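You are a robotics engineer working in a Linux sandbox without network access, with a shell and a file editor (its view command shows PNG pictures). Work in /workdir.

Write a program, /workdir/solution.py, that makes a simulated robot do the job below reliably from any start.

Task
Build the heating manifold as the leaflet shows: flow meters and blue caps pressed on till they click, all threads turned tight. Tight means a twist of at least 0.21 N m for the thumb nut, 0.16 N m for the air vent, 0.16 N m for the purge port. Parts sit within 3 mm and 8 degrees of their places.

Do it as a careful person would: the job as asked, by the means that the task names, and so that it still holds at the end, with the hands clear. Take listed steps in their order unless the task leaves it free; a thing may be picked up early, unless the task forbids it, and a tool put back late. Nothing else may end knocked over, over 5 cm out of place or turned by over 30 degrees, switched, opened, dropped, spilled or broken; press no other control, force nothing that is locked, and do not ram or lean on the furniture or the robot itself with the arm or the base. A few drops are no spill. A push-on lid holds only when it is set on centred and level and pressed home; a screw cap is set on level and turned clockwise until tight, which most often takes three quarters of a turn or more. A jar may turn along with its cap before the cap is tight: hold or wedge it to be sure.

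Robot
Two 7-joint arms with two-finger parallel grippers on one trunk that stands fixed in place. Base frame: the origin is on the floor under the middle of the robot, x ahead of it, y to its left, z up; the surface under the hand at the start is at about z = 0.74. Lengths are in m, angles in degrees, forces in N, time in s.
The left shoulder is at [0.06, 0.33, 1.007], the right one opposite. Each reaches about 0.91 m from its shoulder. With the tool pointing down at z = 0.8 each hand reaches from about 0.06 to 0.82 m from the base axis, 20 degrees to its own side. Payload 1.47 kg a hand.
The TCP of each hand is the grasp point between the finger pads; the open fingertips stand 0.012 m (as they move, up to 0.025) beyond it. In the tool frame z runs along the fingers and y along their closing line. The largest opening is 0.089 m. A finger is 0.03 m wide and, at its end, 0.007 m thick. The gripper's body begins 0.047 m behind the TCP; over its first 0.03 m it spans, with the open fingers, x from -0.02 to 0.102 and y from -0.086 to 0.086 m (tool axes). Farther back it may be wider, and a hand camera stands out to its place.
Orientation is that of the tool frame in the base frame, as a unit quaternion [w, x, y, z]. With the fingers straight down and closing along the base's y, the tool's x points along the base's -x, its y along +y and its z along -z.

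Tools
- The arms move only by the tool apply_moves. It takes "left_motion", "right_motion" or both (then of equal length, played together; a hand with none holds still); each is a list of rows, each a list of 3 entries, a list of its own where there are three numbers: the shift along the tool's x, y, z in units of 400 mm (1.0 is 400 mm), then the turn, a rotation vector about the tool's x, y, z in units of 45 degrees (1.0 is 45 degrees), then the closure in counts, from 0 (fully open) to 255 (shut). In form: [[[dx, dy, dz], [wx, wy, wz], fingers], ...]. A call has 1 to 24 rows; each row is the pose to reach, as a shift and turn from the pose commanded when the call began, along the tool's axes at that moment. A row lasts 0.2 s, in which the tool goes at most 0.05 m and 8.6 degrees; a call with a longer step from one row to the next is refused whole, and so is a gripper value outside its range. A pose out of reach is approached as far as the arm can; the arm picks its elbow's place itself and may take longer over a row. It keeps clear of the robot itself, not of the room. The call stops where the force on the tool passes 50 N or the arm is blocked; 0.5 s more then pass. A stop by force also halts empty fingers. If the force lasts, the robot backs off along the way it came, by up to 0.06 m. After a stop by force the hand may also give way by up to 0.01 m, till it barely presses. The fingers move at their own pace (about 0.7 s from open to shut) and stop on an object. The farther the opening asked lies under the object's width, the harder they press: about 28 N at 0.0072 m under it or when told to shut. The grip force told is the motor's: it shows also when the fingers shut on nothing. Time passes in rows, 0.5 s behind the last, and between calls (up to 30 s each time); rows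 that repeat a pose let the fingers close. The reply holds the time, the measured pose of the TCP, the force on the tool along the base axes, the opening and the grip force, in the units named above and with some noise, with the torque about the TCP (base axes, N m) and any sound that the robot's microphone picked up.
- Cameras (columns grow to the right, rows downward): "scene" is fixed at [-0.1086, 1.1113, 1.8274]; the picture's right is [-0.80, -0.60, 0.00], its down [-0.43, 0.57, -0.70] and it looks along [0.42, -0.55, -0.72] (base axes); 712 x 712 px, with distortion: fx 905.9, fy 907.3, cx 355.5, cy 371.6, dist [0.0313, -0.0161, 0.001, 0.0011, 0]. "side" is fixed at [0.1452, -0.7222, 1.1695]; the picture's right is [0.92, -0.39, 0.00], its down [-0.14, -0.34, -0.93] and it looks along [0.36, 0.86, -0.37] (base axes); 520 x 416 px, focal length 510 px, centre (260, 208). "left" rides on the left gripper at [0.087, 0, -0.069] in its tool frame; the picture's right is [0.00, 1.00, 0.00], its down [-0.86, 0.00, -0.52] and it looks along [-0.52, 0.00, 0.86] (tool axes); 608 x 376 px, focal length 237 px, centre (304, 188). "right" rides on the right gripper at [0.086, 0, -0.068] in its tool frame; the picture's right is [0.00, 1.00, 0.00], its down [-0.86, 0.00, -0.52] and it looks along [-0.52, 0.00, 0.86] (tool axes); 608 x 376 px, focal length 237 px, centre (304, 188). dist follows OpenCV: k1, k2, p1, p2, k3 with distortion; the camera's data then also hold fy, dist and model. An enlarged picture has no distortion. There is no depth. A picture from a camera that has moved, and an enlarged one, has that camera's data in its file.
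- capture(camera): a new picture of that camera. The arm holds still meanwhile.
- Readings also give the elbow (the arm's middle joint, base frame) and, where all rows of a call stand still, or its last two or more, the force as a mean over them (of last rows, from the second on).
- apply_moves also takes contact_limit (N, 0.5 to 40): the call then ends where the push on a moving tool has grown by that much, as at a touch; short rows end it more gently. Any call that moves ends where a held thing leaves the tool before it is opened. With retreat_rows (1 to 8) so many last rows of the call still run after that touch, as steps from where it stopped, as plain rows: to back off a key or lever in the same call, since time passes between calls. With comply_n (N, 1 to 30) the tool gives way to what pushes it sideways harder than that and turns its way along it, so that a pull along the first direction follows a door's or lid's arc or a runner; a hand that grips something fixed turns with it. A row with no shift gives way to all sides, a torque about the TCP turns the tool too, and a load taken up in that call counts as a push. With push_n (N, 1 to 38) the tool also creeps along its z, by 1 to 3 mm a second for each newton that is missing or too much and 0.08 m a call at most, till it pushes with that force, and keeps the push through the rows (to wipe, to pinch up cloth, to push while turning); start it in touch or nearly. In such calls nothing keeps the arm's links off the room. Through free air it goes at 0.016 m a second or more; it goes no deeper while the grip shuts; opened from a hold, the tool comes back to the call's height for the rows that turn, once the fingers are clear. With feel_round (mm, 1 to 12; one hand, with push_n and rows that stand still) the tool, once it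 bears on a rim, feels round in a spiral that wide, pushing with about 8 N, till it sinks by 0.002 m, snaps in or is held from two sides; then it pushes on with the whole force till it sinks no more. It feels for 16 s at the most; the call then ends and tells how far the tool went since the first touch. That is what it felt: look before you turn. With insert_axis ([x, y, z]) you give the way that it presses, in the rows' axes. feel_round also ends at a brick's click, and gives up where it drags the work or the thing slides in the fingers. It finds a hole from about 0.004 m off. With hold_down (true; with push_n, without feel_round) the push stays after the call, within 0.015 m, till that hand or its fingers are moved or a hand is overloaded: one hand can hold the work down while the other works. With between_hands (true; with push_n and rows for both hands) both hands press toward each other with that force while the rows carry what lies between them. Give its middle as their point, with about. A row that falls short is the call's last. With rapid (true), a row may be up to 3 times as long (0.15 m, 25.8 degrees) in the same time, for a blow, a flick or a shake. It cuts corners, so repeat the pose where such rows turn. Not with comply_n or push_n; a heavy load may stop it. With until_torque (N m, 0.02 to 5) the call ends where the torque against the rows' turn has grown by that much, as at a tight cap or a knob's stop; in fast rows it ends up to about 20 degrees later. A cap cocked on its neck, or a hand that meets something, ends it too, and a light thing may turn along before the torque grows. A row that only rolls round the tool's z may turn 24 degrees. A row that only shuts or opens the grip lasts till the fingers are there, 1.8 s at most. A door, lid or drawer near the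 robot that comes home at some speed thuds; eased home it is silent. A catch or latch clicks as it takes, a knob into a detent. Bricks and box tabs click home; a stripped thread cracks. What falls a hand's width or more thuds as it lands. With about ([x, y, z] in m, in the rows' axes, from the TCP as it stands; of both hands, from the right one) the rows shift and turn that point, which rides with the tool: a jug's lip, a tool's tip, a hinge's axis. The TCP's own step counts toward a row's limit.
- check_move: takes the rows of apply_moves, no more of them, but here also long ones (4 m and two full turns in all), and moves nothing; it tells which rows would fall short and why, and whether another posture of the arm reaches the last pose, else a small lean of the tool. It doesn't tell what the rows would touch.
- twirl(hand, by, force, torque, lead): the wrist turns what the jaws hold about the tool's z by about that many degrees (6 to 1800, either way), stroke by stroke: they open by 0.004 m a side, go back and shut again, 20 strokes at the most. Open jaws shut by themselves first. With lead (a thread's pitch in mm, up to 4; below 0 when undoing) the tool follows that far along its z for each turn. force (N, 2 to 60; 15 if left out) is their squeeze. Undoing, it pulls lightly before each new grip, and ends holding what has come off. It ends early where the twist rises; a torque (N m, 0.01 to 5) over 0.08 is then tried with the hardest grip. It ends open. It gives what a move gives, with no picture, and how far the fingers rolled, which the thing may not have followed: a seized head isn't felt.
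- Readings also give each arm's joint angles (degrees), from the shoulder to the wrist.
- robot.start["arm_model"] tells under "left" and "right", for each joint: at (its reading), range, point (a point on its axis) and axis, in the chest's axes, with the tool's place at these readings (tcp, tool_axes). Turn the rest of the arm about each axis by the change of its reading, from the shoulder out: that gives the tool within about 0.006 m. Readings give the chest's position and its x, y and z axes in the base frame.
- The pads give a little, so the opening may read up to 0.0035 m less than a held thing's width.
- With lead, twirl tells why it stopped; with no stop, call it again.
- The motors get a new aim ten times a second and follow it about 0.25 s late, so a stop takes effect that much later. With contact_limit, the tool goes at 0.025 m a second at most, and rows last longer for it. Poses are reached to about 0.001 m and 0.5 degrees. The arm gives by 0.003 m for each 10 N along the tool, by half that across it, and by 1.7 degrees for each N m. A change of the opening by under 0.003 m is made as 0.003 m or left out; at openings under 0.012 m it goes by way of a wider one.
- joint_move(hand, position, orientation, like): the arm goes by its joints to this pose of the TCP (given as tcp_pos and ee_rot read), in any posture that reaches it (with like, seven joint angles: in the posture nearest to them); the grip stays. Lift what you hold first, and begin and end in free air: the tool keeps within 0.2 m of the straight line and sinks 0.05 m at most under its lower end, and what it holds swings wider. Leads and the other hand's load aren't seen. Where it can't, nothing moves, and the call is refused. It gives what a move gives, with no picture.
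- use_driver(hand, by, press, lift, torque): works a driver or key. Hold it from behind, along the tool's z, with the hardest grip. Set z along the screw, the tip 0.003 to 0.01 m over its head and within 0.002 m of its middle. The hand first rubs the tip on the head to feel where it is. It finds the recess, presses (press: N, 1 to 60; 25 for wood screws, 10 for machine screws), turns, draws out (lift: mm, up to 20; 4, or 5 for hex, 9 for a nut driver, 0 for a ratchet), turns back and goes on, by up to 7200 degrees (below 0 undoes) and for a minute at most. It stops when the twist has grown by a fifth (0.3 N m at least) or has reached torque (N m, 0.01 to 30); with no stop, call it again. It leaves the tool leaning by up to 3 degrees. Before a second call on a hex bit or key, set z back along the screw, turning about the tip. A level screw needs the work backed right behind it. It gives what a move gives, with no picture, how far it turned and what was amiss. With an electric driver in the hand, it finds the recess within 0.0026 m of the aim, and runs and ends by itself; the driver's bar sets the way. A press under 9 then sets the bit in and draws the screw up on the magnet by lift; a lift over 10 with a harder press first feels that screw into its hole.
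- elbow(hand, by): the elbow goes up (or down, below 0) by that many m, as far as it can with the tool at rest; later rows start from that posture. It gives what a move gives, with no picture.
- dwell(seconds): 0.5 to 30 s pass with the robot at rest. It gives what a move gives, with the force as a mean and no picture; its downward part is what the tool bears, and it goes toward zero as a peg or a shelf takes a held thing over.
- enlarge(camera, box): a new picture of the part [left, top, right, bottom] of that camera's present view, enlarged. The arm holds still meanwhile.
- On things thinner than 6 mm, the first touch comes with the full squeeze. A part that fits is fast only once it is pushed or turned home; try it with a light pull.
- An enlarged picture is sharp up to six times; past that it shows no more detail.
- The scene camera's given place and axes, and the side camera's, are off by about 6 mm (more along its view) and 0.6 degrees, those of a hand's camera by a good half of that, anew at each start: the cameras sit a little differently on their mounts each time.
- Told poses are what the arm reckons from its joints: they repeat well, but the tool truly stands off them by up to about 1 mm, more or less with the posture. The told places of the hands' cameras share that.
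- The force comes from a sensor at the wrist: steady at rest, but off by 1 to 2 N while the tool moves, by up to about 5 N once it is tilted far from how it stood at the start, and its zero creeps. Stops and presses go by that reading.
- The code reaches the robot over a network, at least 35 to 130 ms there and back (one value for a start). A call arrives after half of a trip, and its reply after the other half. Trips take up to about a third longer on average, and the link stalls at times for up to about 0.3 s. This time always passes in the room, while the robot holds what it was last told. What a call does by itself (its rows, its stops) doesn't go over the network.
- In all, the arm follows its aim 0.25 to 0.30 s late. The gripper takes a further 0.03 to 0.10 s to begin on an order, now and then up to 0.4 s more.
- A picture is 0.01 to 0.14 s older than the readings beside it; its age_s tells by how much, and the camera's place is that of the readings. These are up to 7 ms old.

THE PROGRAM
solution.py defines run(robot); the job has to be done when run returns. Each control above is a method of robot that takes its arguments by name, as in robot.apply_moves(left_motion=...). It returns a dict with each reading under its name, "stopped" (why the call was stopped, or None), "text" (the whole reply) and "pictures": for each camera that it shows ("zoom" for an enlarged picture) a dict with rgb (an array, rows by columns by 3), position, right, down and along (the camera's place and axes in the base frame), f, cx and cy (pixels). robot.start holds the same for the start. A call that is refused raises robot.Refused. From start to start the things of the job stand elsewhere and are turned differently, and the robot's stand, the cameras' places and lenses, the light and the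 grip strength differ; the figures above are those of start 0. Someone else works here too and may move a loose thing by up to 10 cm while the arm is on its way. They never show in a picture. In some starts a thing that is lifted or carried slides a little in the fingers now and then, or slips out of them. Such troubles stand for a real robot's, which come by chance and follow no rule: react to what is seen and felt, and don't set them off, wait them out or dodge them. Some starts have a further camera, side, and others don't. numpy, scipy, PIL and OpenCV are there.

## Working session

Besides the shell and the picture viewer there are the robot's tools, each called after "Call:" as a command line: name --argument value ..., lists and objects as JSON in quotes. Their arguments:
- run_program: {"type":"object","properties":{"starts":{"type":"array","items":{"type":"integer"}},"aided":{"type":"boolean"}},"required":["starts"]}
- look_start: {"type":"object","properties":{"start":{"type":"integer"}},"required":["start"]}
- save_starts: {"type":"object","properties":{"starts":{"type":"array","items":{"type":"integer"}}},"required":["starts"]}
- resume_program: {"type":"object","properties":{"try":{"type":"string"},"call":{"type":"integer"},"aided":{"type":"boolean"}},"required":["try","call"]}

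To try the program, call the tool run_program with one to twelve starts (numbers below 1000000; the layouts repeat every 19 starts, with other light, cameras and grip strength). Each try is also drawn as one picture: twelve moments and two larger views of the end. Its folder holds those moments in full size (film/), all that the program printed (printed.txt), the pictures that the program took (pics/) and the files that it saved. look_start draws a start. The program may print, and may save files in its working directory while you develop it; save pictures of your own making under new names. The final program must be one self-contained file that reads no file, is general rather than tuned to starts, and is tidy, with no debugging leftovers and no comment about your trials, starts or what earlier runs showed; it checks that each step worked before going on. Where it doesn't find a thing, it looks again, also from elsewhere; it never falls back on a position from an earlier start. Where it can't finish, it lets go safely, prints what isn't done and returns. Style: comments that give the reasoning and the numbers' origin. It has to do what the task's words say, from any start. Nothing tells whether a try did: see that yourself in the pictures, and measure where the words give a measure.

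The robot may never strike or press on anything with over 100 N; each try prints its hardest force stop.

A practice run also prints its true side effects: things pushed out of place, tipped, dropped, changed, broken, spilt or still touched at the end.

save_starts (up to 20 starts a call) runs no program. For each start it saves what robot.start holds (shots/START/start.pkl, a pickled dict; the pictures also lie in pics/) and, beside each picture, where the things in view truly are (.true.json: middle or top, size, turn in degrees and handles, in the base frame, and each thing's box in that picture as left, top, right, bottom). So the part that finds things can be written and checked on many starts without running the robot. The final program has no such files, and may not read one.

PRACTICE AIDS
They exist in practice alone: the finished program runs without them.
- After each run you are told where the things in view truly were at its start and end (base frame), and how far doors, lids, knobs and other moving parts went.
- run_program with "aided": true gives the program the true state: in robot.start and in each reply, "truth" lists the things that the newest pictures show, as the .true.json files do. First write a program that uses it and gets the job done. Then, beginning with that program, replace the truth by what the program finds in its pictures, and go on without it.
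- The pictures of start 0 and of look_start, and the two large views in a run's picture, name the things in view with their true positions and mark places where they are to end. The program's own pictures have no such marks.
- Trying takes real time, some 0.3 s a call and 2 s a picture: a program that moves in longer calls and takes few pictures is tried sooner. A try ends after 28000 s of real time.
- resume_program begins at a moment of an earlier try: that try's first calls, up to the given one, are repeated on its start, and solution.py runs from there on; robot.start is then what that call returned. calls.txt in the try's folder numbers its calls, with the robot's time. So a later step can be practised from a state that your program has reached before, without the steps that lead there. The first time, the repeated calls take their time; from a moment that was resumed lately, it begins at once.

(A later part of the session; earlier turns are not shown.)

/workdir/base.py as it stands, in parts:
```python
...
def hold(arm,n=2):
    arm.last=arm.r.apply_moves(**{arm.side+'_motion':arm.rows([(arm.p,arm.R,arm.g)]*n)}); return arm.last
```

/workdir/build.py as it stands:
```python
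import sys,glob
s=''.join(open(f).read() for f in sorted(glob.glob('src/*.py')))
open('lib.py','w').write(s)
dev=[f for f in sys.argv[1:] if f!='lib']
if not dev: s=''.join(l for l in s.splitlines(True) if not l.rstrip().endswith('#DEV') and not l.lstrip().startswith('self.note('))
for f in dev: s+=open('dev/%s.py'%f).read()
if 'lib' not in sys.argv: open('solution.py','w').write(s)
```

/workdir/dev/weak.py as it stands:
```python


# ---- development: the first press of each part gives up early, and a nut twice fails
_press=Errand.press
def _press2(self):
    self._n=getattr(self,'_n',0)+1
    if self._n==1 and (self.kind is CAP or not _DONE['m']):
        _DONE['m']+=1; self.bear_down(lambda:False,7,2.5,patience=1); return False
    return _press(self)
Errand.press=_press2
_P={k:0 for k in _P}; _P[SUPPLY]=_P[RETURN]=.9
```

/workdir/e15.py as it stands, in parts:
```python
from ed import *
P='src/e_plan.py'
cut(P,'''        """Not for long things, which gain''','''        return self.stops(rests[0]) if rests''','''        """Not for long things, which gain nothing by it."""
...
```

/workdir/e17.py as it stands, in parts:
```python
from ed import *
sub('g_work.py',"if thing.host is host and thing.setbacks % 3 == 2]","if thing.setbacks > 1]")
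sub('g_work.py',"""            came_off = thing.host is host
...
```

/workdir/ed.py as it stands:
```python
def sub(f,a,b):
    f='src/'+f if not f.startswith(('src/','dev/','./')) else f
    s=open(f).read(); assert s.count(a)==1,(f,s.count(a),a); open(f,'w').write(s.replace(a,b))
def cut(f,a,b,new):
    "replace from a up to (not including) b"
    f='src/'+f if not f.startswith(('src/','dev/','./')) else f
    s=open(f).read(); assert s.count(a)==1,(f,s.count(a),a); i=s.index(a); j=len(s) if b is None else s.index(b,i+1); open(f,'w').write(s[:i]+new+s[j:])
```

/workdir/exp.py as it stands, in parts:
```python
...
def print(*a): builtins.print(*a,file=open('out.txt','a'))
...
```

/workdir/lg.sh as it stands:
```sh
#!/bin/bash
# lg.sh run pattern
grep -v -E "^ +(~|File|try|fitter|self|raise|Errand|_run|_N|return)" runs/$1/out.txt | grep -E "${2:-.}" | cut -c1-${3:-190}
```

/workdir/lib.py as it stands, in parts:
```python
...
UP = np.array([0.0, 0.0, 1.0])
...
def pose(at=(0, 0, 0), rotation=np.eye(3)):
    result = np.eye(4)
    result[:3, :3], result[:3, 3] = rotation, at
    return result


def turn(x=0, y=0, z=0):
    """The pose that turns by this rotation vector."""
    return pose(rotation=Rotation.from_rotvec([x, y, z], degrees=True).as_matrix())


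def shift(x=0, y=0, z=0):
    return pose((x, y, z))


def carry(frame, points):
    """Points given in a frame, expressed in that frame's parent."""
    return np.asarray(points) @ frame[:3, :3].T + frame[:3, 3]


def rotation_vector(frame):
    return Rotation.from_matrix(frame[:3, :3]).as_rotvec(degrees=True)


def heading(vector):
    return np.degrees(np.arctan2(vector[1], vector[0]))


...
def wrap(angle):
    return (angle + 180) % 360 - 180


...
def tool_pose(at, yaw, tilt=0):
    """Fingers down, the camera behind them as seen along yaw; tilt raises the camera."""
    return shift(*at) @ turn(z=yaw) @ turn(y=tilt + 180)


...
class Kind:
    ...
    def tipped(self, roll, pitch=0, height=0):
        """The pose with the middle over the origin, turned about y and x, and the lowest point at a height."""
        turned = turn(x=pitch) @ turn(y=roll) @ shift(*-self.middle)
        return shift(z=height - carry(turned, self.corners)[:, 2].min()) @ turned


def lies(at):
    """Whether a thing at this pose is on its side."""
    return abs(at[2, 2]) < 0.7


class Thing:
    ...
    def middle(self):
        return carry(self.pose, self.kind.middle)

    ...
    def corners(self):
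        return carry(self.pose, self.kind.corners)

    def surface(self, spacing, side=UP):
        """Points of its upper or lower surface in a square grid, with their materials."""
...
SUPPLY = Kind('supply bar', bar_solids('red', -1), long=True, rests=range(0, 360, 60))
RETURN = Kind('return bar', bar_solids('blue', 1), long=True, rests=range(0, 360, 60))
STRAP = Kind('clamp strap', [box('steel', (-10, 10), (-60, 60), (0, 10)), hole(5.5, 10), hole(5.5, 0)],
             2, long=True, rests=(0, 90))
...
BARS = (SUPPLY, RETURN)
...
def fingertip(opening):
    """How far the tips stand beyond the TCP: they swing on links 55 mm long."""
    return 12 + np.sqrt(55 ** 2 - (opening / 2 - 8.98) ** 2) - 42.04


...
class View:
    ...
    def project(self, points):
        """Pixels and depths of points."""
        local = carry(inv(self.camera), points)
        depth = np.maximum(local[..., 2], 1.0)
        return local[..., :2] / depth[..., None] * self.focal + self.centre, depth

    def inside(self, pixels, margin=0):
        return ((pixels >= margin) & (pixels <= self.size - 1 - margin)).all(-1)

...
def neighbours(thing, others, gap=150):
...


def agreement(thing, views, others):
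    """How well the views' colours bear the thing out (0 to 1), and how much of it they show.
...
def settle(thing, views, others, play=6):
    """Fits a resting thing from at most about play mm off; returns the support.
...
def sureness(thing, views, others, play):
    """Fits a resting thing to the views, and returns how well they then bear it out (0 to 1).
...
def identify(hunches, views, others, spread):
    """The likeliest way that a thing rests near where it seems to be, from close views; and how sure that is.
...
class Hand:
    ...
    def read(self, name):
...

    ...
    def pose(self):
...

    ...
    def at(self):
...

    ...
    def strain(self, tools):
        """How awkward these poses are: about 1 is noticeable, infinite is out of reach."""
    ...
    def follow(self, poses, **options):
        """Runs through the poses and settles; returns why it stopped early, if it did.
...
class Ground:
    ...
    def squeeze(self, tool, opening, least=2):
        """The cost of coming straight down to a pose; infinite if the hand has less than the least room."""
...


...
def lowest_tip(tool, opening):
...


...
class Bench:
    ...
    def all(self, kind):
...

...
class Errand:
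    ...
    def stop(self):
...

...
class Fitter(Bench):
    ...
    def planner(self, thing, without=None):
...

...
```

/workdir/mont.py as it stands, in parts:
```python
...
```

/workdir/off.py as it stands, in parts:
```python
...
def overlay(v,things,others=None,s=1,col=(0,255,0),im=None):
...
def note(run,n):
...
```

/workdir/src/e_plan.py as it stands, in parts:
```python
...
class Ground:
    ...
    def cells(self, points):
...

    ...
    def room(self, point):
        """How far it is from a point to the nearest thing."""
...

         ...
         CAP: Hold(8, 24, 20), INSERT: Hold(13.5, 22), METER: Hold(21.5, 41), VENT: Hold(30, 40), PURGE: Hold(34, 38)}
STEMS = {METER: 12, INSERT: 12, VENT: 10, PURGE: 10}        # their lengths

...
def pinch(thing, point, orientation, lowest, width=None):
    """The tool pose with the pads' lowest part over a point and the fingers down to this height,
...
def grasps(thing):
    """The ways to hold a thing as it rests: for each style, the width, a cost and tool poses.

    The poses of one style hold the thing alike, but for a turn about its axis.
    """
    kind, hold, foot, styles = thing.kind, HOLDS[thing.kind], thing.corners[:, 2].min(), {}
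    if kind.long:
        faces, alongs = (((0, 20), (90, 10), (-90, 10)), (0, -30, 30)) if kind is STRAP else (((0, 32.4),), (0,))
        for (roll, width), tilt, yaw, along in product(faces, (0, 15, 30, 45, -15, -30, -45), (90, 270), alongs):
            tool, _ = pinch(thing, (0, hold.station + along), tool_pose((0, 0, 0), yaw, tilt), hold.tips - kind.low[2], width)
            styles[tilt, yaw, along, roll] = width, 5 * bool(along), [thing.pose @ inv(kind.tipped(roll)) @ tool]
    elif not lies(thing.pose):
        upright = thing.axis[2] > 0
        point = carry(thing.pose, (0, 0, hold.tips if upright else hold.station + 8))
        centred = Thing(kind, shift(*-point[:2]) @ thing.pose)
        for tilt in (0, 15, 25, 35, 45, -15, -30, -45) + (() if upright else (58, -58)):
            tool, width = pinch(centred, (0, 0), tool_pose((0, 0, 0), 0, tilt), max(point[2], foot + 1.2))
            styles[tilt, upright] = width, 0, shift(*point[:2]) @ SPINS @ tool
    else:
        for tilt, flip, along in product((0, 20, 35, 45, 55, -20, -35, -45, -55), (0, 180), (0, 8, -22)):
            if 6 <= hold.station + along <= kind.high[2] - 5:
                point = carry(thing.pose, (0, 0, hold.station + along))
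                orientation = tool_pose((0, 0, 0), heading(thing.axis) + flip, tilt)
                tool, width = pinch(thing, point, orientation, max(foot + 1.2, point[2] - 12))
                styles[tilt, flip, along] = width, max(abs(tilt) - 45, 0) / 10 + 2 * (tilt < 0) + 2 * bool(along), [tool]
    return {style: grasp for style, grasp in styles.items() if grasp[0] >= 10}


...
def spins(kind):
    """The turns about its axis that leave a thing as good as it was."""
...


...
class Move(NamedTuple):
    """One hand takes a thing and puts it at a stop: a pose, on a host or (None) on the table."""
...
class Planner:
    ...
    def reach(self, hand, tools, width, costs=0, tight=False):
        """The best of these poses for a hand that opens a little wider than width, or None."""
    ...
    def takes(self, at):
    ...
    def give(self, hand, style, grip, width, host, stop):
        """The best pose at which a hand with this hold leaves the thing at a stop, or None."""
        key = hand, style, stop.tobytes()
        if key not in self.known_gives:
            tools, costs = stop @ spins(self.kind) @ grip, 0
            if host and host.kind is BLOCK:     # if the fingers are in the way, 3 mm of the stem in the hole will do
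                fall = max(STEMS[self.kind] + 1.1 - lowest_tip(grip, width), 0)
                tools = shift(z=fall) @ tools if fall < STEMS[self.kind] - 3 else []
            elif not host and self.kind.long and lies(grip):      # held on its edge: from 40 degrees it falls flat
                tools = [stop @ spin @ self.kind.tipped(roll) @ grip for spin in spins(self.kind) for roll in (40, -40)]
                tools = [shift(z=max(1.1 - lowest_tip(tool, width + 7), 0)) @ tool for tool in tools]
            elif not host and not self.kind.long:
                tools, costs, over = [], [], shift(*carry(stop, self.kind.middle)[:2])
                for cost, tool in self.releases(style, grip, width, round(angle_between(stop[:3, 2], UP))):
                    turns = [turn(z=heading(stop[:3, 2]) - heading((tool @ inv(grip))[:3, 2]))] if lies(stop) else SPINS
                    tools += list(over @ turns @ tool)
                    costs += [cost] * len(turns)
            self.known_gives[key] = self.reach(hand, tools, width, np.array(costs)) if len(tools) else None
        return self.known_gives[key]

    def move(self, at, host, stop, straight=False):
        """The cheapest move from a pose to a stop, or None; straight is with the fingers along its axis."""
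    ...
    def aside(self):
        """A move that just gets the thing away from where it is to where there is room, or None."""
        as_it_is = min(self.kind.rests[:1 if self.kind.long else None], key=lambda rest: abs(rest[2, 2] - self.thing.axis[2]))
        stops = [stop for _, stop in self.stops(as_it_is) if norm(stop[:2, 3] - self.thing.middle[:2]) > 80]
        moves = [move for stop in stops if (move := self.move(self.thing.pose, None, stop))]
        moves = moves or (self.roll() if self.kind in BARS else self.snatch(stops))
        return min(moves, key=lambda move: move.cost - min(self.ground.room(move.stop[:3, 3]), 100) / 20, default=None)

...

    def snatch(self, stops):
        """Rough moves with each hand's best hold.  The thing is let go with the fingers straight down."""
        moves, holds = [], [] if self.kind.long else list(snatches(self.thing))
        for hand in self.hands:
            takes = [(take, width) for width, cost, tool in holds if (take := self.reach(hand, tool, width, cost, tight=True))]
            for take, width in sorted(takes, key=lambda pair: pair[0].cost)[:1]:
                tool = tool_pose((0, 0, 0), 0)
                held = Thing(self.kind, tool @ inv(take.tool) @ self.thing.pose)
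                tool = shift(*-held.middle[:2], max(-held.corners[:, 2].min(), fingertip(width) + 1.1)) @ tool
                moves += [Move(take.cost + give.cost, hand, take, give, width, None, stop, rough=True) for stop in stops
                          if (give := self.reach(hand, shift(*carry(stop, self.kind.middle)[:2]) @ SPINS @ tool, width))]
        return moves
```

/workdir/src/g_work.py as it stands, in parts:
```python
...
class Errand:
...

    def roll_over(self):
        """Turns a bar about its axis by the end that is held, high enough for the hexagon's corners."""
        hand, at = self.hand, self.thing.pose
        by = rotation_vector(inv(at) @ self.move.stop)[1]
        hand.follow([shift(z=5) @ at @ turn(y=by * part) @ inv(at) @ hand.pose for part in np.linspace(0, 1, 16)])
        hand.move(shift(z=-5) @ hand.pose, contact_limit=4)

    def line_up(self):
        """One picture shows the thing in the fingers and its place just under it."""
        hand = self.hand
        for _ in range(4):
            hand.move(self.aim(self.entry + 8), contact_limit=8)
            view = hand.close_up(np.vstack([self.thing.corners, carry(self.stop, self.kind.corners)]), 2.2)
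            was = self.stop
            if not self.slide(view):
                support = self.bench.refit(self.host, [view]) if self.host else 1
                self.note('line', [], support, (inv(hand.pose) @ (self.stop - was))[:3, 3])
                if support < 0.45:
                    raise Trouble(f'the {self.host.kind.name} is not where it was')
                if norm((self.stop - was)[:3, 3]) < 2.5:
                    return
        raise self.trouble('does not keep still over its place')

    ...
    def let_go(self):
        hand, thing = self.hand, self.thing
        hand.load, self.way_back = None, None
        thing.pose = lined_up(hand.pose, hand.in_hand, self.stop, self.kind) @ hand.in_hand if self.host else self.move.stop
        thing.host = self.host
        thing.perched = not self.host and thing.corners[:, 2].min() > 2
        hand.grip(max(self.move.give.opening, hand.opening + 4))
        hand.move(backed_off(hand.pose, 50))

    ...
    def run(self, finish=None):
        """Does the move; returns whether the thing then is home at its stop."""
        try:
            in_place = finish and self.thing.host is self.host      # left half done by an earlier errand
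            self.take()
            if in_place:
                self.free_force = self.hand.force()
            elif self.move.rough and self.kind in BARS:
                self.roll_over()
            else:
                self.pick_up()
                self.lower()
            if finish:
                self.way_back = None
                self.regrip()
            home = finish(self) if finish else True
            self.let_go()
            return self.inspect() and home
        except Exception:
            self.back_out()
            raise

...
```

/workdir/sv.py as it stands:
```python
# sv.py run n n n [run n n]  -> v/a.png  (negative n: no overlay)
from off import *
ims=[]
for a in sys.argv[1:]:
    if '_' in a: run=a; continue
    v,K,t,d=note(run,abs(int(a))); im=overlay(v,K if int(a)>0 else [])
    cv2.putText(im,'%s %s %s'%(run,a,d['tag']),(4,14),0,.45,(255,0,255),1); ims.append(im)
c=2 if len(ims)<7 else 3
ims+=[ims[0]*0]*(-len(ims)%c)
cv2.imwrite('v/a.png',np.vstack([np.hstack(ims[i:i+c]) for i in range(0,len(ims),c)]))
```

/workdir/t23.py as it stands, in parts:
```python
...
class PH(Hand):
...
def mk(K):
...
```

View /workdir/runs/035_start2011/film.png

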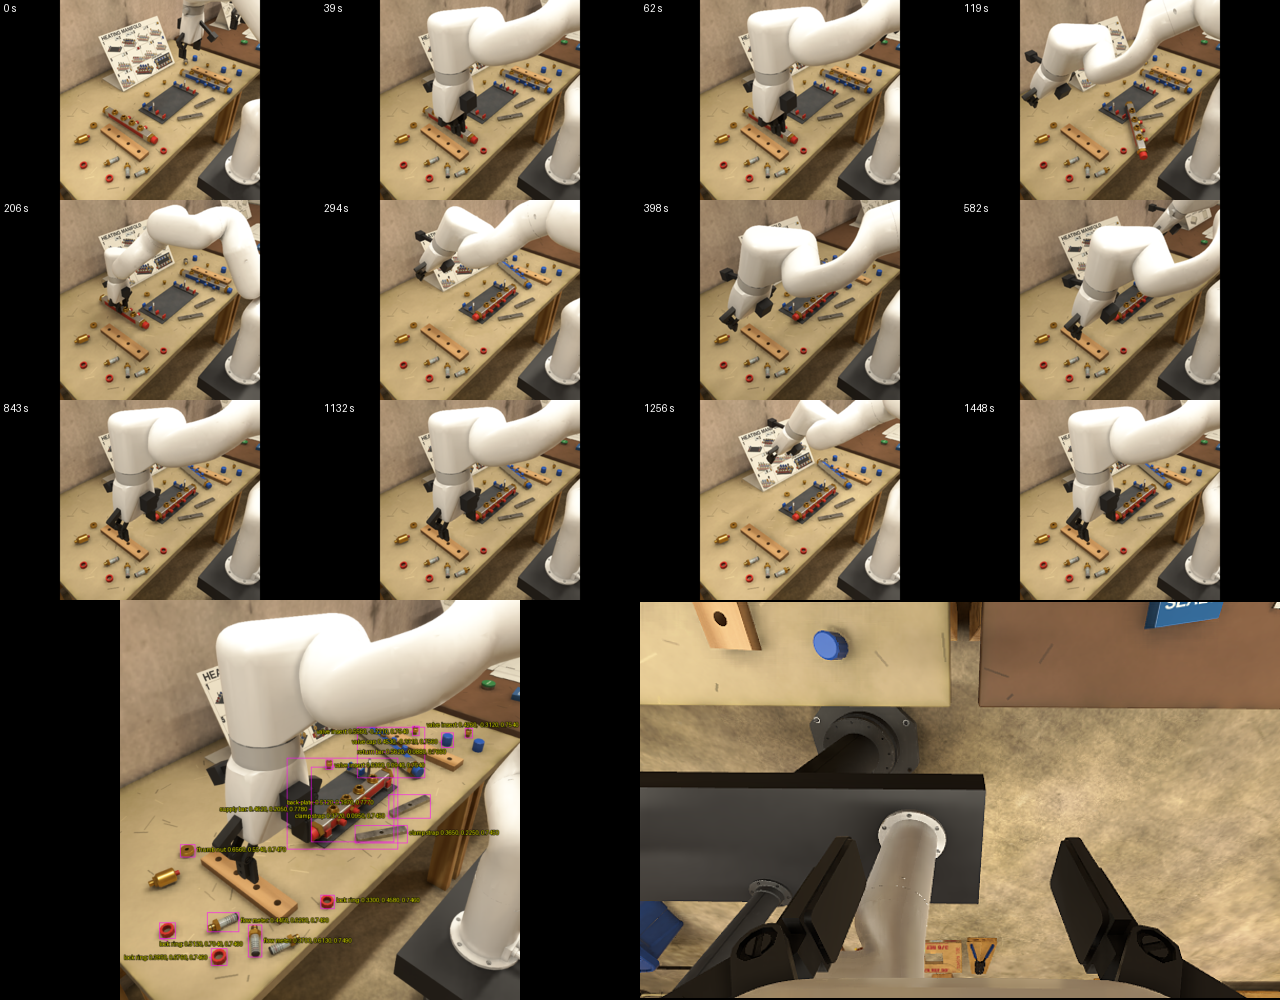

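```bash
cd /workdir && cat > slips.py <<'EOF'
import glob,re,sys,collections
nat=collections.Counter(); carries=collections.Counter()
for f in sorted(glob.glob('runs/*/out.txt')):
    if int(f[5:8])<int(sys.argv[1]): continue
    L=open(f).read().splitlines(); inj=False; n=collections.Counter(); c=collections.Counter()
    for l in L:
        w=l.split()
        if len(w)<3: continue
        if w[1]=='plan': inj=False; c[w[2]]+=1
        if w[1]=='DROP': inj=True
        m=re.search(r'(\w+) (slipped|has slid too)',l)
        if m and not inj: n[m[1]]+=1
    if n: print(f[5:-8],dict(n),sum(c.values())); nat+=n; carries+=c
print(nat); print(carries)
EOF
python3 slips.py 22; cat off.py; cat > t48.py <<'EOF'
from off import *
from t23 import PH,mk
v,things,t,d=note('035_start2011',42)
F=mk(things); bar=F.all(RETURN)[0]; print(bar.pose.round(2),bar.perched)
P=F.planner(bar); at=bar.pose
rolled=np.degrees(np.arctan2(-at[2,0],at[2,2])); print(rolled)
print([(o.kind.name,o.middle.round()) for o in neighbours(bar,things,20)])
for hand,end,flat,yaw,tilt in product(F.hands,(-150,150),range(30,360,60),(90,270),(0,25,-25)):
    lean=wrap(rolled+flat); by=np.clip(lean-rolled,-35,35)-lean
    if abs(lean)<45 and abs(by)>30:
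        grip=turn(y=flat)@tool_pose((0,end,abs(tilt)/8),yaw,tilt)@shift(z=-fingertip(36))
        print(hand.side,end,flat,yaw,tilt,round(lean),round(by),[(round(float(hand.strain(T)),1),P.ground.squeeze(T,40,0),round(lowest_tip(T,40),1)) for T in (at@grip,at@turn(y=by)@grip)])
EOF
python3 t48.py; python3 sv.py 035_start2011 40 41
```

```text
026_start28 {'meter': 2} 33
026_start31 {'nut': 1, 'ring': 1} 34
026_start37 {'ring': 1} 37
026_start7 {'nut': 1} 17
027_start28 {'meter': 1} 14
027_start7 {'insert': 1, 'port': 1} 30
029_start40 {'meter': 1, 'insert': 1} 40
033_start1 {'bar': 2} 10
033_start43 {'bar': 1, 'strap': 2, 'meter': 1, 'ring': 1, 'insert': 2} 44
034_start1 {'cap': 1} 42
Counter({'meter': 5, 'insert': 4, 'ring': 3, 'bar': 3, 'nut': 2, 'strap': 2, 'port': 1, 'cap': 1})
Counter({'meter': 78, 'insert': 48, 'bar': 34, 'nut': 31, 'ring': 31, 'strap': 26, 'cap': 26, 'port': 15, 'vent': 12})
# offline helpers
import pickle,glob,json,os,time,sys
os.system('python3 build.py lib')
from lib import *
from mont import mont
np.set_printoptions(precision=2,suppress=True,linewidth=200)
class FH:
    def __init__(s,side,mount): s.side=side; s.mount=mount; s.table_tint=None
def survey(k,cal=True):
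    L=pickle.load(open(glob.glob('runs/01[89]_start%d'%k)[0]+'/log.pkl','rb')); H={}; V=[]
    for l in L:
        h=H.setdefault(l['side'],FH(l['side'],l['mount'])); h.pose=l['tool']; h.opening=l['opening']; v=View(l,h); v.tag=l['tag']; v.rgb=l['rgb']; V.append(v)
    if cal:
        C=pickle.load(open('cal.pkl','rb'))
        for s in H: H[s].mount=C[k,s]
    return H,V
NAME={k.name:k for k in KINDS}
def true_thing(t):
    k=NAME[t['name']]; c=np.array(t['centre'])*1000-TABLE; y=t['yaw']
    if k is PLATE: return Thing(k,shift(c[0],c[1],0)@turn(z=y+90))
    if k in(SUPPLY,RETURN): return Thing(k,shift(*c)@turn(z=y)@shift(10,7.5 if k is SUPPLY else -7.5,-6)@turn(z=90))
    if t['tilt']>45: return Thing(k,shift(c[0],c[1],0)@turn(z=y)@[r for r in k.rests if lies(r)][0])
    return Thing(k,shift(*c)@turn(z=y)@shift(*-k.middle))
def truth(k):
    T={}
    for f in glob.glob('shots/%d/pics/*.true.json'%(k%19)):
        for t in json.load(open(f))['things']: T[(t['name'],tuple(t['centre']))]=t
    return [true_thing(t) for t in T.values()]
def overlay(v,things,others=None,s=1,col=(0,255,0),im=None):
    if im is None: im=cv2.resize(np.ascontiguousarray(v.rgb[:,:,::-1]),None,fx=s,fy=s,interpolation=cv2.INTER_CUBIC)
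    for u in (v.project(np.reshape(v.outline(things,v.fingers if others is None else others)[0],(-1,3)))[0]+.5)*s-.5: cv2.circle(im,(int(u[0]*16),int(u[1]*16)),8,col,-1,cv2.LINE_AA,4)
    return im
def settint(H,V):
    for h in H.values():
        h.table_tint=table_tint([v for v in V if v.hand is h and v.tag=='survey'])
def note(run,n):
    d=pickle.load(open('runs/%s/n%03d.pkl'%(run,n),'rb')); d['rgb']=cv2.imdecode(d['jpg'],1)
    m,tt,_=d['hands'][d['side']=='right']; h=FH(d['side'],m); h.table_tint=tt; h.pose=d['tool']; h.opening=d['opening']
    v=View(d,h); v.rgb=d['rgb']; K=[Thing(NAME[t[0]],t[1]) for t in d['things']]
    for t,(_,_,p,i) in zip(K,d['things']): t.perched=p; t.host=None if i is None else K[i]
    return v,K,(None if d['index'] is None else K[d['index']]),d
[[ -0.1   -0.94  -0.34 573.7 ]
 [ -0.27   0.35  -0.9  -85.11]
 [  0.96  -0.    -0.29  20.28]
 [  0.     0.     0.     1.  ]] True
-106.56186537264875
[('wooden block', array([ 485., -141.,    9.])), ('back plate', array([513., 197.,  38.])), ('leaflet', array([746.,  86., 129.])), ('valve insert', array([636.,  93.,  14.])), ('valve insert', array([ 556., -222.,   14.])), ('valve cap', array([ 665., -244.,   16.])), ('valve cap', array([ 453., -232.,   16.])), ('purge port', array([ 682., -168.,   13.])), ('supply bar', array([471., 196.,  39.]))]
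left -150 90 90 0 -17 52 [(inf, 20, np.float64(13.1)), (inf, inf, np.float64(5.2))]
left -150 90 90 25 -17 52 [(inf, inf, np.float64(11.1)), (1.3, inf, np.float64(3.6))]
left -150 90 90 -25 -17 52 [(inf, 5, np.float64(11.1)), (inf, inf, np.float64(3.6))]
left -150 90 270 0 -17 52 [(inf, 20, np.float64(13.1)), (inf, inf, np.float64(5.2))]
left -150 90 270 25 -17 52 [(inf, 5, np.float64(11.1)), (inf, inf, np.float64(3.6))]
left -150 90 270 -25 -17 52 [(inf, inf, np.float64(11.1)), (inf, 0.4, np.float64(3.6))]
left 150 90 90 0 -17 52 [(0.3, 0, np.float64(12.8)), (0.6, inf, np.float64(4.9))]
left 150 90 90 25 -17 52 [(0.9, 0, np.float64(10.8)), (4.2, inf, np.float64(3.3))]
left 150 90 90 -25 -17 52 [(0.4, 0, np.float64(10.9)), (0.7, inf, np.float64(3.3))]
left 150 90 270 0 -17 52 [(1.7, 0, np.float64(12.8)), (2.2, inf, np.float64(4.9))]
left 150 90 270 25 -17 52 [(2.2, 0, np.float64(10.9)), (inf, inf, np.float64(3.3))]
left 150 90 270 -25 -17 52 [(1.2, 0, np.float64(10.8)), (4.6, inf, np.float64(3.3))]
right -150 90 90 0 -17 52 [(0.1, 20, np.float64(13.1)), (inf, inf, np.float64(5.2))]
right -150 90 90 25 -17 52 [(4.6, inf, np.float64(11.1)), (2.7, inf, np.float64(3.6))]
right -150 90 90 -25 -17 52 [(inf, 5, np.float64(11.1)), (inf, inf, np.float64(3.6))]
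right -150 90 270 0 -17 52 [(inf, 20, np.float64(13.1)), (inf, inf, np.float64(5.2))]
right -150 90 270 25 -17 52 [(inf, 5, np.float64(11.1)), (inf, inf, np.float64(3.6))]
right -150 90 270 -25 -17 52 [(5.7, inf, np.float64(11.1)), (3.6, 0.4, np.float64(3.6))]
right 150 90 90 0 -17 52 [(0.9, 0, np.float64(12.8)), (0.9, inf, np.float64(4.9))]
right 150 90 90 25 -17 52 [(3.4, 0, np.float64(10.8)), (1.3, inf, np.float64(3.3))]
right 150 90 90 -25 -17 52 [(0.4, 0, np.float64(10.9)), (1.2, inf, np.float64(3.3))]
right 150 90 270 0 -17 52 [(2.7, 0, np.float64(12.8)), (1.5, inf, np.float64(4.9))]
right 150 90 270 25 -17 52 [(inf, 0, np.float64(10.9)), (2.0, inf, np.float64(3.3))]
right 150 90 270 -25 -17 52 [(2.1, 0, np.float64(10.8)), (1.4, inf, np.float64(3.3))]
```

View /workdir/v/a.png

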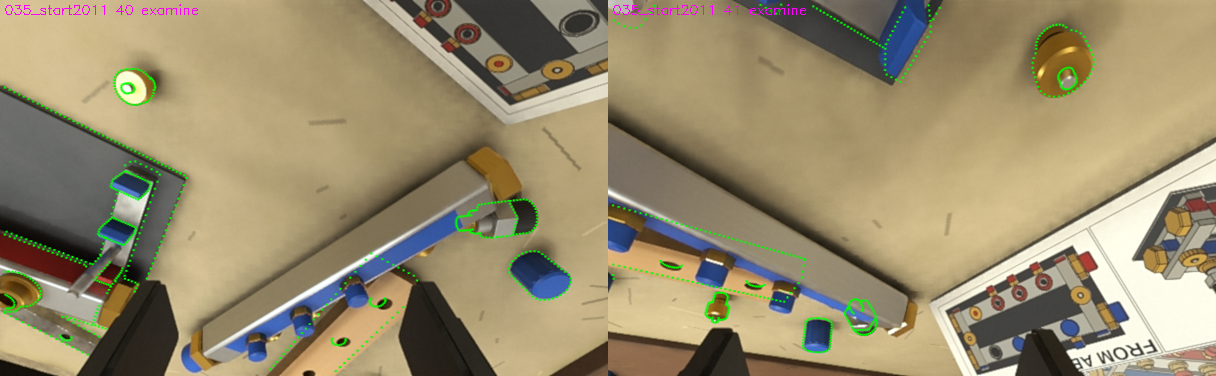

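```bash
cd /workdir && grep -B5 -A1 "bar slipped" runs/033_start1/out.txt | cut -c1-170; echo; grep -B5 -A7 "bar slipped" runs/033_start43/out.txt | cut -c1-170; python3 sv.py 035_start2003 45 46
```

```text
205 found bar [411.5 -78.6  26.2] 0.94 0.29
205 plan bar left [411.5 -78.6  26.2] 11.21 None [580. 560.] [45, 45] 32.40
212 look bar n053 0.39 (0.60 0.55) [-0.2  0.4 -0.8] TRUE [-0.5  0.3  1.7] tilt 0/1
217 hold bar n054 0.76 0.85 -1.00 0.8:0.53 0.6:0.52 1.3:0.52 1.7:0.50 TRUE [-1.1  0.3  0.7] tilt 1/1
217 DROP return bar 9 26 [457.9 102.6  95.2]
220 TROUBLE  the return bar slipped out of the left hand
249 review  n055 n062

46 survey  n001 n010
46 found  24 0.44
46 plan bar left [503.7 480.   24. ] 4.88 back plate [431.7 243.1] [0, 0] 32.40
52 look bar n011 0.48 (0.71 0.58) [-0.2  0.1 -0. ] TRUE [-1.6 -0.6  0. ] tilt 0/0
58 TROUBLE  the supply bar slipped out of the left hand
83 review  n012 n019
83 gone 
83 found bar [502.5 477.8  24. ] 0.00 0.48
83 plan bar left [502.5 477.8  24. ] 8.88 back plate [431.7 243.1] [0, 0] 32.40
89 look bar n020 0.49 (0.73 0.59) [-0.2  0.6 -0. ] TRUE [-1.4 -0.2  0. ] tilt 0/0
94 hold bar n021 0.78 -0.09 -1.00 -0.1:0.57 -0.0:0.57 -0.2:0.56 0.1:0.55 TRUE [-1.4 -0.5  0.1] tilt 0/0
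94 DROP supply bar 12 26 [331.  359.1  50.3]
97 TROUBLE  the supply bar slipped out of the left hand
122 review  n022 n029
122 gone  (lock ring [443.4 425.2   6.1])
122 found bar [339.4 365.5  22.4] 2.36 0.28
122 found ring [450.8 417.2   6.1] 0.00 0.58
132 examine ring n030 n031 [449.7 417.6   6.1] (0.52 0 174 False) (0.51 0 157 False) (0.49 5 -11 True) (0.49 175 169 True) TRUE [0.3 0.6 0.1] tilt 0/0
132 plan bar left [339.4 365.5  22.4] 6.00 None [580. 510.] [-1, 0] 32.40
138 look bar n032 0.48 (0.75 0.58) [-0.1  2.   0.1] TRUE [ 0.5 -0.3 -0.3] tilt 1/1
--
219 plan bar left [586.1 497.5  41.3] 7.61 None [380. 510.] [-23, -30] 32.40
223 look bar n053 0.23 (0.48 0.66) [-52.2   4.   -7.5]
228 hold bar n054 0.21 43.41 -1.00 43.4:0.00 43.9:0.00 -1.5:0.00 -1.4:0.00
228 DROP supply bar 10 16 [376.4 482.4  57.4]
229   stopped apply_moves stopped in row 8 (left hand): the held thing left the tool; the commanded pose is now the measured one
231 TROUBLE  the supply bar slipped out of the left hand
258 review  n055 n062
258 gone 
258 found bar [502.1 477.5  27.8] 1.24 0.38
258 plan bar left [502.1 477.5  27.8] 4.12 None [380. 510.] [1, 0] 32.40
264 look bar n063 0.43 (0.69 0.60) [-0.8 -0.1 -0.6] TRUE [ 1.3 -0.4  0.1] tilt 1/2
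269 hold bar n064 0.74 0.01 -1.00 0.0:0.50 0.2:0.50 0.6:0.49 1.2:0.47 TRUE [ 1.  -0.5  0.1] tilt 1/2
272 hold bar n065 0.72 0.00 -1.00 0.0:0.51 0.7:0.50 0.2:0.49 1.3:0.48 TRUE [ 1.6 -0.4 -0.1] tilt 1/0
```

View /workdir/v/a.png

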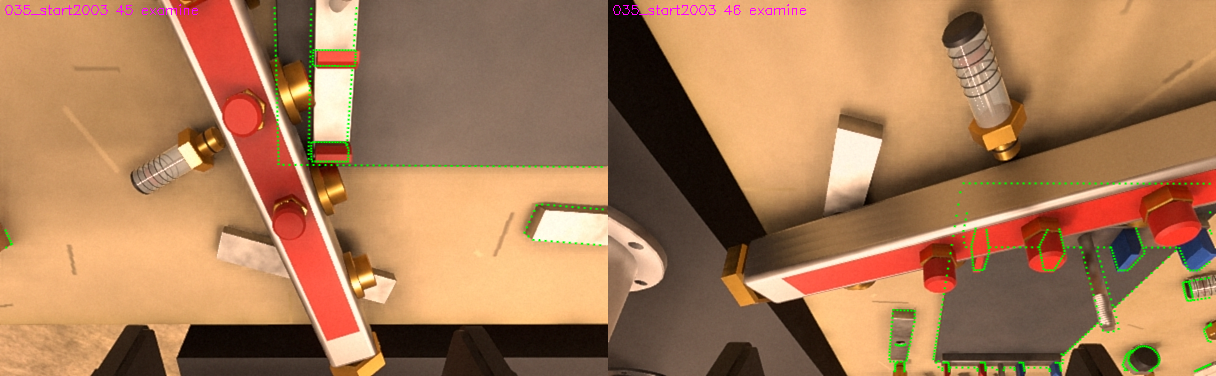

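```bash
cd /workdir && cat > e18.py <<'EOF'
from ed import *
cut('e_plan.py',"        faces, alongs = (((0, 20)","    elif not lies(thing.pose):","""        for (roll, width, along), tilt, yaw in product(FACES[kind], (0, 15, 30, 45, -15, -30, -45), (90, 270)):
            rest = kind.tipped(roll)
            tips = rest[2, 3] + (-8.5 if roll else hold.tips)
            tool, _ = pinch(thing, (0, hold.station + along), tool_pose((0, 0, 0), yaw, tilt), tips, width)
            styles[tilt, yaw, along, roll] = width, 5 * bool(along), [thing.pose @ inv(rest) @ tool]
""")
sub('e_plan.py',"""STEMS = {""","""# Long things as they may be rolled: the roll, the width then, and how far off the station the hold is.
# A bar on its side is held by its foot and the top of one of the middle ports.
FACES = {STRAP: [(roll, 10 if roll else 20, along) for roll in (0, 90, -90) for along in (0, -30, 30)],
         **dict.fromkeys(BARS, [(0, 32.4, 0), (180, 32.4, 0), *product((90, -90), [46], (22, -22))])}
STEMS = {""")
cut('e_plan.py',"            elif not host and self.kind.long and lies(grip):","                tools, costs, over","""            elif not host and self.kind.long:
                if self.kind is STRAP and lies(grip):       # held on its edge: from 40 degrees it falls flat
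                    tools = [stop @ spin @ STRAP.tipped(roll) @ grip for spin in spins(STRAP) for roll in (40, -40)]
                tools = [shift(z=max(1.1 - lowest_tip(tool, width + 7), 0)) @ tool for tool in tools]
            elif not host:
""")
cut('e_plan.py',"        as_it_is = min(self.kind.rests","    def snatch(","""        at, rests = self.thing.pose, self.kind.rests
        if self.kind.long:      # turned back toward its foot as far as a leaning hand can
            rest = next(rest for rest in sorted(rests, key=lambda rest: -rest[2, 2])
                        if self.kind is STRAP or rest[2, :3] @ at[2, :3] > 0.6)
        else:
            rest = min(rests, key=lambda rest: abs(rest[2, 2] - at[2, 2]))
        stops = [stop for _, stop in self.stops(rest) if norm(stop[:2, 3] - at[:2, 3]) > 80]
        moves = self.rolls() or [move for stop in stops if (move := self.move(at, None, stop))] or self.snatch(stops)
        return min(moves, key=lambda move: move.cost - min(self.ground.room(move.stop[:3, 3]), 100) / 20, default=None)

    def rolls(self):
        \"\"\"Moves that roll a fallen bar back toward its foot, by the flats of the hexagon at one end.

        Leaning by more than 35 degrees, the lower finger would meet the table.  It is enough
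        to get the bar over the hexagon's corner: it falls onto the next flat by itself.
        \"\"\"
        moves, at = [], self.thing.pose
        rolled = np.degrees(np.arctan2(-at[2, 0], at[2, 2]))
        if self.kind not in BARS or abs(rolled) < 30:
            return []
        for hand, end, flat, yaw, tilt, most in product(
                self.hands, (-150, 150), range(30, 360, 60), (90, 270), (0, 25, -25), (35, 20, 8)):
            lean = wrap(rolled + flat)
            by = np.clip(lean - rolled, -most, most) - lean
            if abs(lean) < 45 and -by * np.sign(rolled) > 24:
                grip = turn(y=flat) @ tool_pose((0, end, abs(tilt) / 8), yaw, tilt) @ shift(z=-fingertip(36))
                take, give = (self.reach(hand, tool, 36, tight=True) for tool in (at @ grip, at @ turn(y=by) @ grip))
                if take and give:
                    moves.append(Move(take.cost + give.cost - abs(by) / 5, hand, take, give, 36, None, at @ turn(y=by), True))
        return moves

""")
sub('dev/weak.py',"; _P[SUPPLY]=_P[RETURN]=.9","")
EOF
python3 e18.py && cat > t48.py <<'EOF'
from off import *
from t23 import PH,mk
for run,n,K in(('035_start2011',42,RETURN),('035_start2003',100,SUPPLY)):
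    v,things,t,d=note(run,n)
    F=mk(things); F.spots=d['spots']; bar=F.all(K)[0]; print(bar.middle,bar.pose[2,:3],bar.perched,len(things))
    for i in range(3):
        P=F.planner(bar); m=P.aside(); print(len(P.rolls()),[(h.side,s,round(t.cost,1)) for h,s,w,c,t in P.takes(bar.pose)][:5])
        if not m: break
        print('  ',m.hand.side,m.rough,m.cost,m.width,m.stop[:3,3],m.stop[2,:3],m.take.opening,m.give.opening)
        r=max(K.rests,key=lambda r:r[2,:3]@m.stop[2,:3]); bar.pose=shift(*m.stop[:2,3])@turn(z=heading(m.stop[:3,1])-90)@r
EOF
python3 t48.py; grep -n "^14[0-9]\|^15[0-2]" runs/035_start2011/calls.txt | cut -c1-150; grep -n "^12[2-9]" runs/035_start2003/calls.txt | cut -c1-150
```

```text
[571.66 -90.51  18.56] [ 0.96 -0.   -0.29] True 24
18 []
   left True -6.486785363909945 36 [573.7  -85.11  20.28] [ 0.94 -0.    0.34] 50 50
10 [('left', (0, 90, 22, -90), np.float64(1.4)), ('right', (0, 90, 22, -90), np.float64(1.7)), ('right', (0, 270, 22, -90), np.float64(2.5)), ('left', (15, 90, 22, -90), np.float64(1.5)), ('right', (15, 90, 22, -90), np.float64(1.9))]
   left True -7.86395780998882 36 [575.54 -80.24  20.9 ] [0.17 0.   0.98] 50 43
0 [('left', (0, 90, 0, 0), np.float64(0.0)), ('right', (0, 90, 0, 0), np.float64(0.2)), ('right', (0, 270, 0, 0), np.float64(1.5)), ('left', (15, 90, 0, 0), np.float64(0.1)), ('right', (15, 90, 0, 0), np.float64(0.5))]
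   left False 4.03199565489672 32.4 [630.   410.    18.01] [0. 0. 1.] 46.4 46.4
[323.05 375.89  29.59] [-0.03 -0.04  1.  ] True 24
0 []
140:140 267.7 s apply_moves
141:141 269.0 s apply_moves
142:142 271.1 s apply_moves
143:143 271.2 s enlarge
144:144 275.9 s apply_moves
145:145 277.4 s apply_moves
146:146 278.6 s apply_moves
147:147 279.7 s apply_moves
148:148 284.2 s apply_moves
149:149 285.7 s apply_moves
150:150 285.8 s enlarge
151:151 288.8 s apply_moves
152:152 289.8 s apply_moves
122:122 225.6 s apply_moves
123:123 227.0 s apply_moves
124:124 228.0 s apply_moves
125:125 229.4 s apply_moves
126:126 233.3 s apply_moves
127:127 234.7 s apply_moves
128:128 234.7 s enlarge
129:129 237.6 s apply_moves
```

```bash
cd /workdir && ./lg.sh 035_start2003 "bar|gone" 200 | sed -n 10,26p; cat > t49.py <<'EOF'
from off import *
run='035_start2003'
v1,things,t,d=note(run,45); v2=note(run,46)[0]; v2.hand=v2.hand
hunch=Thing(SUPPLY,shift(314,383,18)@turn(z=-69))
for spread in (95,):
    t0=time.time(); s,b=identify([hunch],[v1,v2],things,spread); print(s,b.middle,b.pose[2,:3],time.time()-t0)
    print(agreement(b,[v1,v2],things),settle(copy(b),[v1,v2],things,1))
far=[note(run,n)[0] for n in range(31,39)]
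c=copy(b); print(sureness(c,far,things,4),agreement(c,far,things),settle(copy(c),far,things,1))
fv=[v for v in far if v.inside(v.project(b.middle)[0])][:2]
ims=[overlay(v,[b]) for v in [v1,v2]+fv]
cv2.imwrite('v/a.png',np.vstack([np.hstack(ims[:2]),np.hstack([cv2.resize(i,ims[0].shape[1::-1]) for i in (ims[2:]*2)[:2]])]))
EOF
python3 t49.py
```

```text
180 TROUBLE  no supply bar is in sight
207 gone 
240 examine bar n063 n064 [291.4 360.1  24.4] (0.23 91 -68 True False) (0.09 76 112 True False) (0.08 70 112 True False) (0.08 48 120 True False)
240 TROUBLE  no supply bar is in sight
268 gone 
268 found bar [324.9 368.5  24.7] 89.94 0.31
284 plan bar left [324.9 368.5  24.7] -6.31 None [322.7 374.1] [-1, -1] 36
287 look bar n077 0.32 (0.53 0.95) [-0.7 -0.4  0.2] TRUE [-1.1  0.4 -0. ] tilt 91/91
295 rests bar n078 0.25 True [ 0.3 -1.7  0. ] TRUE [-0.8  0.  -4.7] tilt 55/55
301 examine bar n079 n080 [324.  371.5  31.9] (0.43 55 -67 True False) (0.43 55 -67 True False) (0.43 55 -67 True False) (0.43 55 -67 True False) TRUE [-1.1  1.2 -0.5] tilt 55/55
301 plan bar left [324.  371.5  31.9] -10.12 None [322.1 376. ] [-3, -3] 36
305 look bar n081 0.31 (0.53 0.96) [-0.2 -1.   0.9] TRUE [-0.9  0.   0.4] tilt 55/56
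313 rests bar n082 0.30 False [ 1.1 -0.3 -4. ] TRUE [-1.1 -0.6  1.1] tilt 3/3
320 examine bar n083 n084 [323.1 375.9  29.6] (0.42 3 -16 True False) (0.42 3 -16 True False) (0.41 3 -16 True False) (0.41 3 -16 True False) TRUE [-0.7  0.5  0.4] tilt 3/3
320 TROUBLE  there is no way to get at the supply bar
348 gone  (flow meter [322.  430.7   9.6])
357 TROUBLE  there is no way to get at the supply bar
0.22938026917626175 [324.97 368.9   23.98] [-1.   -0.02 -0.01] 6.8104565143585205
(np.float64(0.36327940180955987), np.float64(1.1066520467836258)) 0.7063000941269522
0.3552688413175162 (np.float64(0.5455373131153511), np.float64(2.630924575198978)) 0.7228816123309015
```

View /workdir/v/a.png

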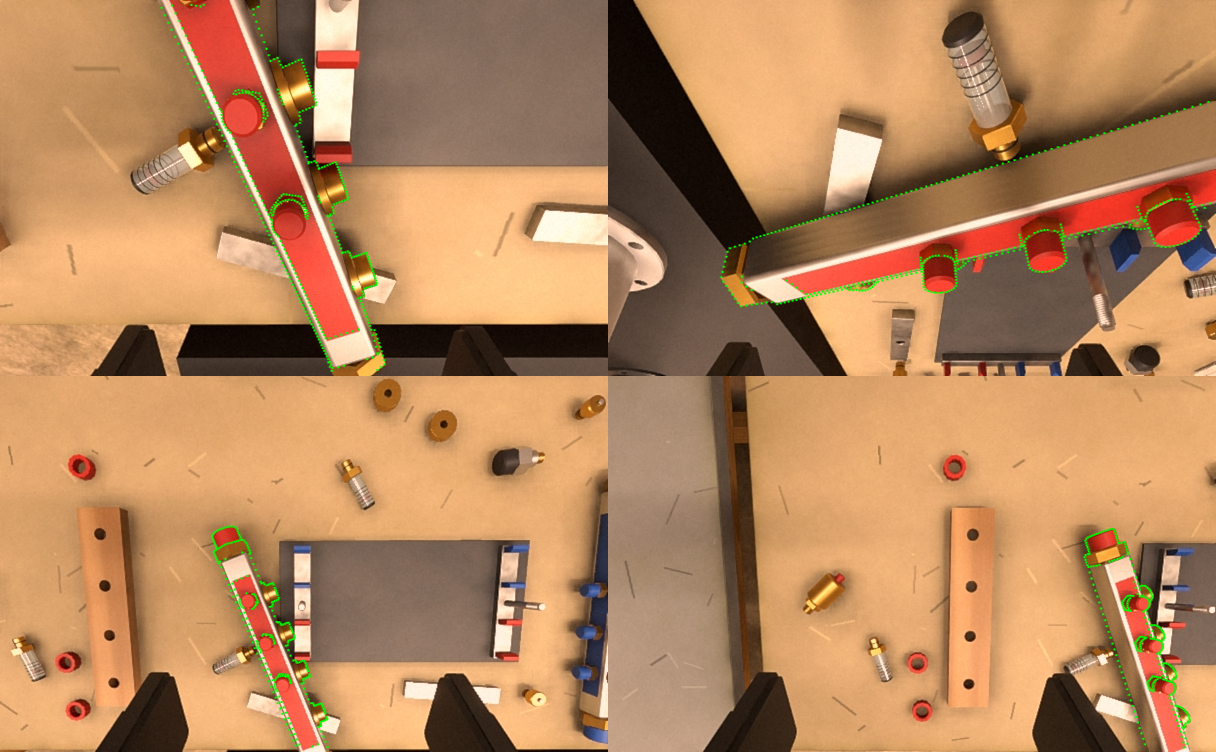

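```bash
cd /workdir && cat > e19.py <<'EOF'
from ed import *
sub('e_plan.py',"""        moves = self.rolls() or [move for stop in stops if (move := self.move(at, None, stop))] or self.snatch(stops)
""","""        moves = (self.rolls() or [move for stop in stops if (move := self.move(at, None, stop))]
                 or (self.drags() if self.kind in BARS else self.snatch(stops)))
""")
sub('e_plan.py',"""    def snatch(self, stops):
""","""    def drags(self):
        \"\"\"Moves that draw a hemmed-in bar by one end, lengthwise or round its other end, to where it can be lifted.\"\"\"
        moves, at = [], self.thing.pose
        flat = at @ turn(y=90 * round(np.degrees(np.arctan2(at[2, 0], at[2, 2])) / 90))
        underside = self.thing.surface(6, -UP)[0] + 8 * UP
        for end, (pull, by) in product((-1, 1), ((40, 0), (70, 0), (0, 12), (0, -12), (40, 12), (40, -12))):
            pivot = shift(*carry(at, (0, -140 * end, 0)))
            motion = shift(*at[:3, 1] * (1, 1, 0) * end * pull) @ pivot @ turn(z=by) @ inv(pivot)
            if not self.takes(motion @ at):
                continue
            bumps = np.mean(carry(motion, underside)[:, 2] < self.ground.heights[0][self.ground.cells(carry(motion, underside))])
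            for hand, yaw, tilt in product(self.hands, (90, 270), (0, 25, -25)):
                tool = flat @ tool_pose((0, 115 * end, 0), yaw, tilt) @ shift(z=-fingertip(32.4))
                take, give = (self.reach(hand, where, 32.4, tight=True) for where in (tool, motion @ tool))
                if take and give:
                    moves.append(Move(take.cost + give.cost + 300 * bumps, hand, take, give, 32.4, None, motion @ at, True))
        return moves

    def snatch(self, stops):
""")
cut('g_work.py',"    def roll_over(self):","    def line_up(",'''    def drag(self):
        """Rolls or draws a bar along by the end that is held, high enough for the hexagon's corners."""
        hand, at = self.hand, self.thing.pose
        change = inv(at) @ self.move.stop
        hand.follow([shift(z=5) @ at @ shift(*change[:3, 3] * part) @ turn(*rotation_vector(change) * part) @ inv(hand.in_hand)
                     for part in np.linspace(0, 1, 16)], contact_limit=15)
        hand.move(shift(z=-5) @ hand.pose, contact_limit=4)

''')
sub('g_work.py',"self.roll_over()","self.drag()")
sub('g_work.py',"@ hand.in_hand if self.host else self.move.stop\n","@ hand.in_hand if self.host else self.move.stop\n")
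EOF
python3 e19.py && sed -i 's/r=max(K.rests.*/r=max(K.rests,key=lambda r:r[2,:3]@m.stop[2,:3]); bar.pose=m.stop if m.width<33 else shift(*m.stop[:2,3])@turn(z=heading(m.stop[:3,1])-90)@r/' t48.py && time python3 t48.py | tail -6 && python3 build.py trace drop weak
```

```text
0 []
   left True 0.021439000217725976 32.4 [387.97 401.34  23.58] [-0.03 -0.04  1.  ] 46.4 46.4
0 [('left', (0, 270, 0, 0), np.float64(2.5)), ('left', (15, 270, 0, 0), np.float64(8.1)), ('left', (-15, 270, 0, 0), np.float64(1.6)), ('left', (-30, 270, 0, 0), np.float64(0.8)), ('left', (-45, 270, 0, 0), np.float64(0.9))]
   left False 7.187149411179311 32.4 [330.   510.    18.01] [0. 0. 1.] 46.4 46.4
0 [('left', (0, 90, 0, 0), np.float64(0.1)), ('left', (0, 270, 0, 0), np.float64(1.8)), ('left', (15, 90, 0, 0), np.float64(1.8)), ('left', (30, 90, 0, 0), np.float64(3.4)), ('left', (45, 90, 0, 0), np.float64(5.6))]
   left False 4.133594205594112 32.4 [530.   510.    18.01] [0. 0. 1.] 46.4 46.4
real	0m2.443s
user	0m2.907s
sys	0m0.064s
```

Call:
resume_program --try "035_start2003" --call 127 --aided true

```text
start 2003: the program ran to its end; ended at 235 s after 0 calls; force stops 0; side effects: none; picture: runs/036_start2003/film.png
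truly, at the start (base frame, m): back plate middle [0.392, 0.222, 0.777], turned -90.0 degrees; supply bar middle [0.509, 0.505, 0.764], turned 179.0 degrees; return bar middle [0.377, -0.017, 0.764], turned 1.0 degrees; clamp strap middle [0.251, 0.356, 0.745], turned -18.0 degrees; clamp strap middle [0.277, 0.155, 0.745], turned -4.0 degrees; lock ring middle [0.552, 0.601, 0.746], turned 68.0 degrees; valve insert middle [0.273, 0.056, 0.754], turned 102.0 degrees; lock ring middle [0.255, 0.637, 0.746], turned -16.0 degrees; valve insert middle [0.606, 0.024, 0.754], turned -113.0 degrees; lock ring middle [0.319, 0.643, 0.746], turned 179.0 degrees; valve insert middle [0.462, -0.198, 0.754], turned 118.0 degrees; thumb nut middle [0.624, 0.248, 0.747], turned 179.0 degrees; thumb nut middle [0.592, 0.185, 0.747], turned -153.0 degrees; flow meter middle [0.324, 0.427, 0.749], turned 118.0 degrees; valve cap middle [0.669, -0.083, 0.756], turned 58.0 degrees; flow meter middle [0.529, 0.279, 0.749], turned -148.0 degrees
truly, at the end (base frame, m): back plate middle [0.392, 0.222, 0.777], turned -90.0 degrees; supply bar middle [0.333, 0.371, 0.772], turned -159.0 degrees; return bar middle [0.377, -0.017, 0.764], turned 1.0 degrees; clamp strap middle [0.251, 0.356, 0.745], turned -18.0 degrees; clamp strap middle [0.277, 0.155, 0.745], turned -4.0 degrees; lock ring middle [0.552, 0.601, 0.746], turned 68.0 degrees; valve insert middle [0.273, 0.056, 0.754], turned 102.0 degrees; lock ring middle [0.255, 0.637, 0.746], turned -16.0 degrees; valve insert middle [0.606, 0.024, 0.754], turned -113.0 degrees; lock ring middle [0.319, 0.643, 0.746], turned 179.0 degrees; valve insert middle [0.462, -0.198, 0.754], turned 118.0 degrees; thumb nut middle [0.624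, 0.248, 0.747], turned 179.0 degrees; thumb nut middle [0.592, 0.185, 0.747], turned -153.0 degrees; flow meter middle [0.322, 0.43, 0.75], turned 117.0 degrees; valve cap middle [0.669, -0.083, 0.756], turned 58.0 degrees; flow meter middle [0.529, 0.279, 0.749], turned -148.0 degrees
```

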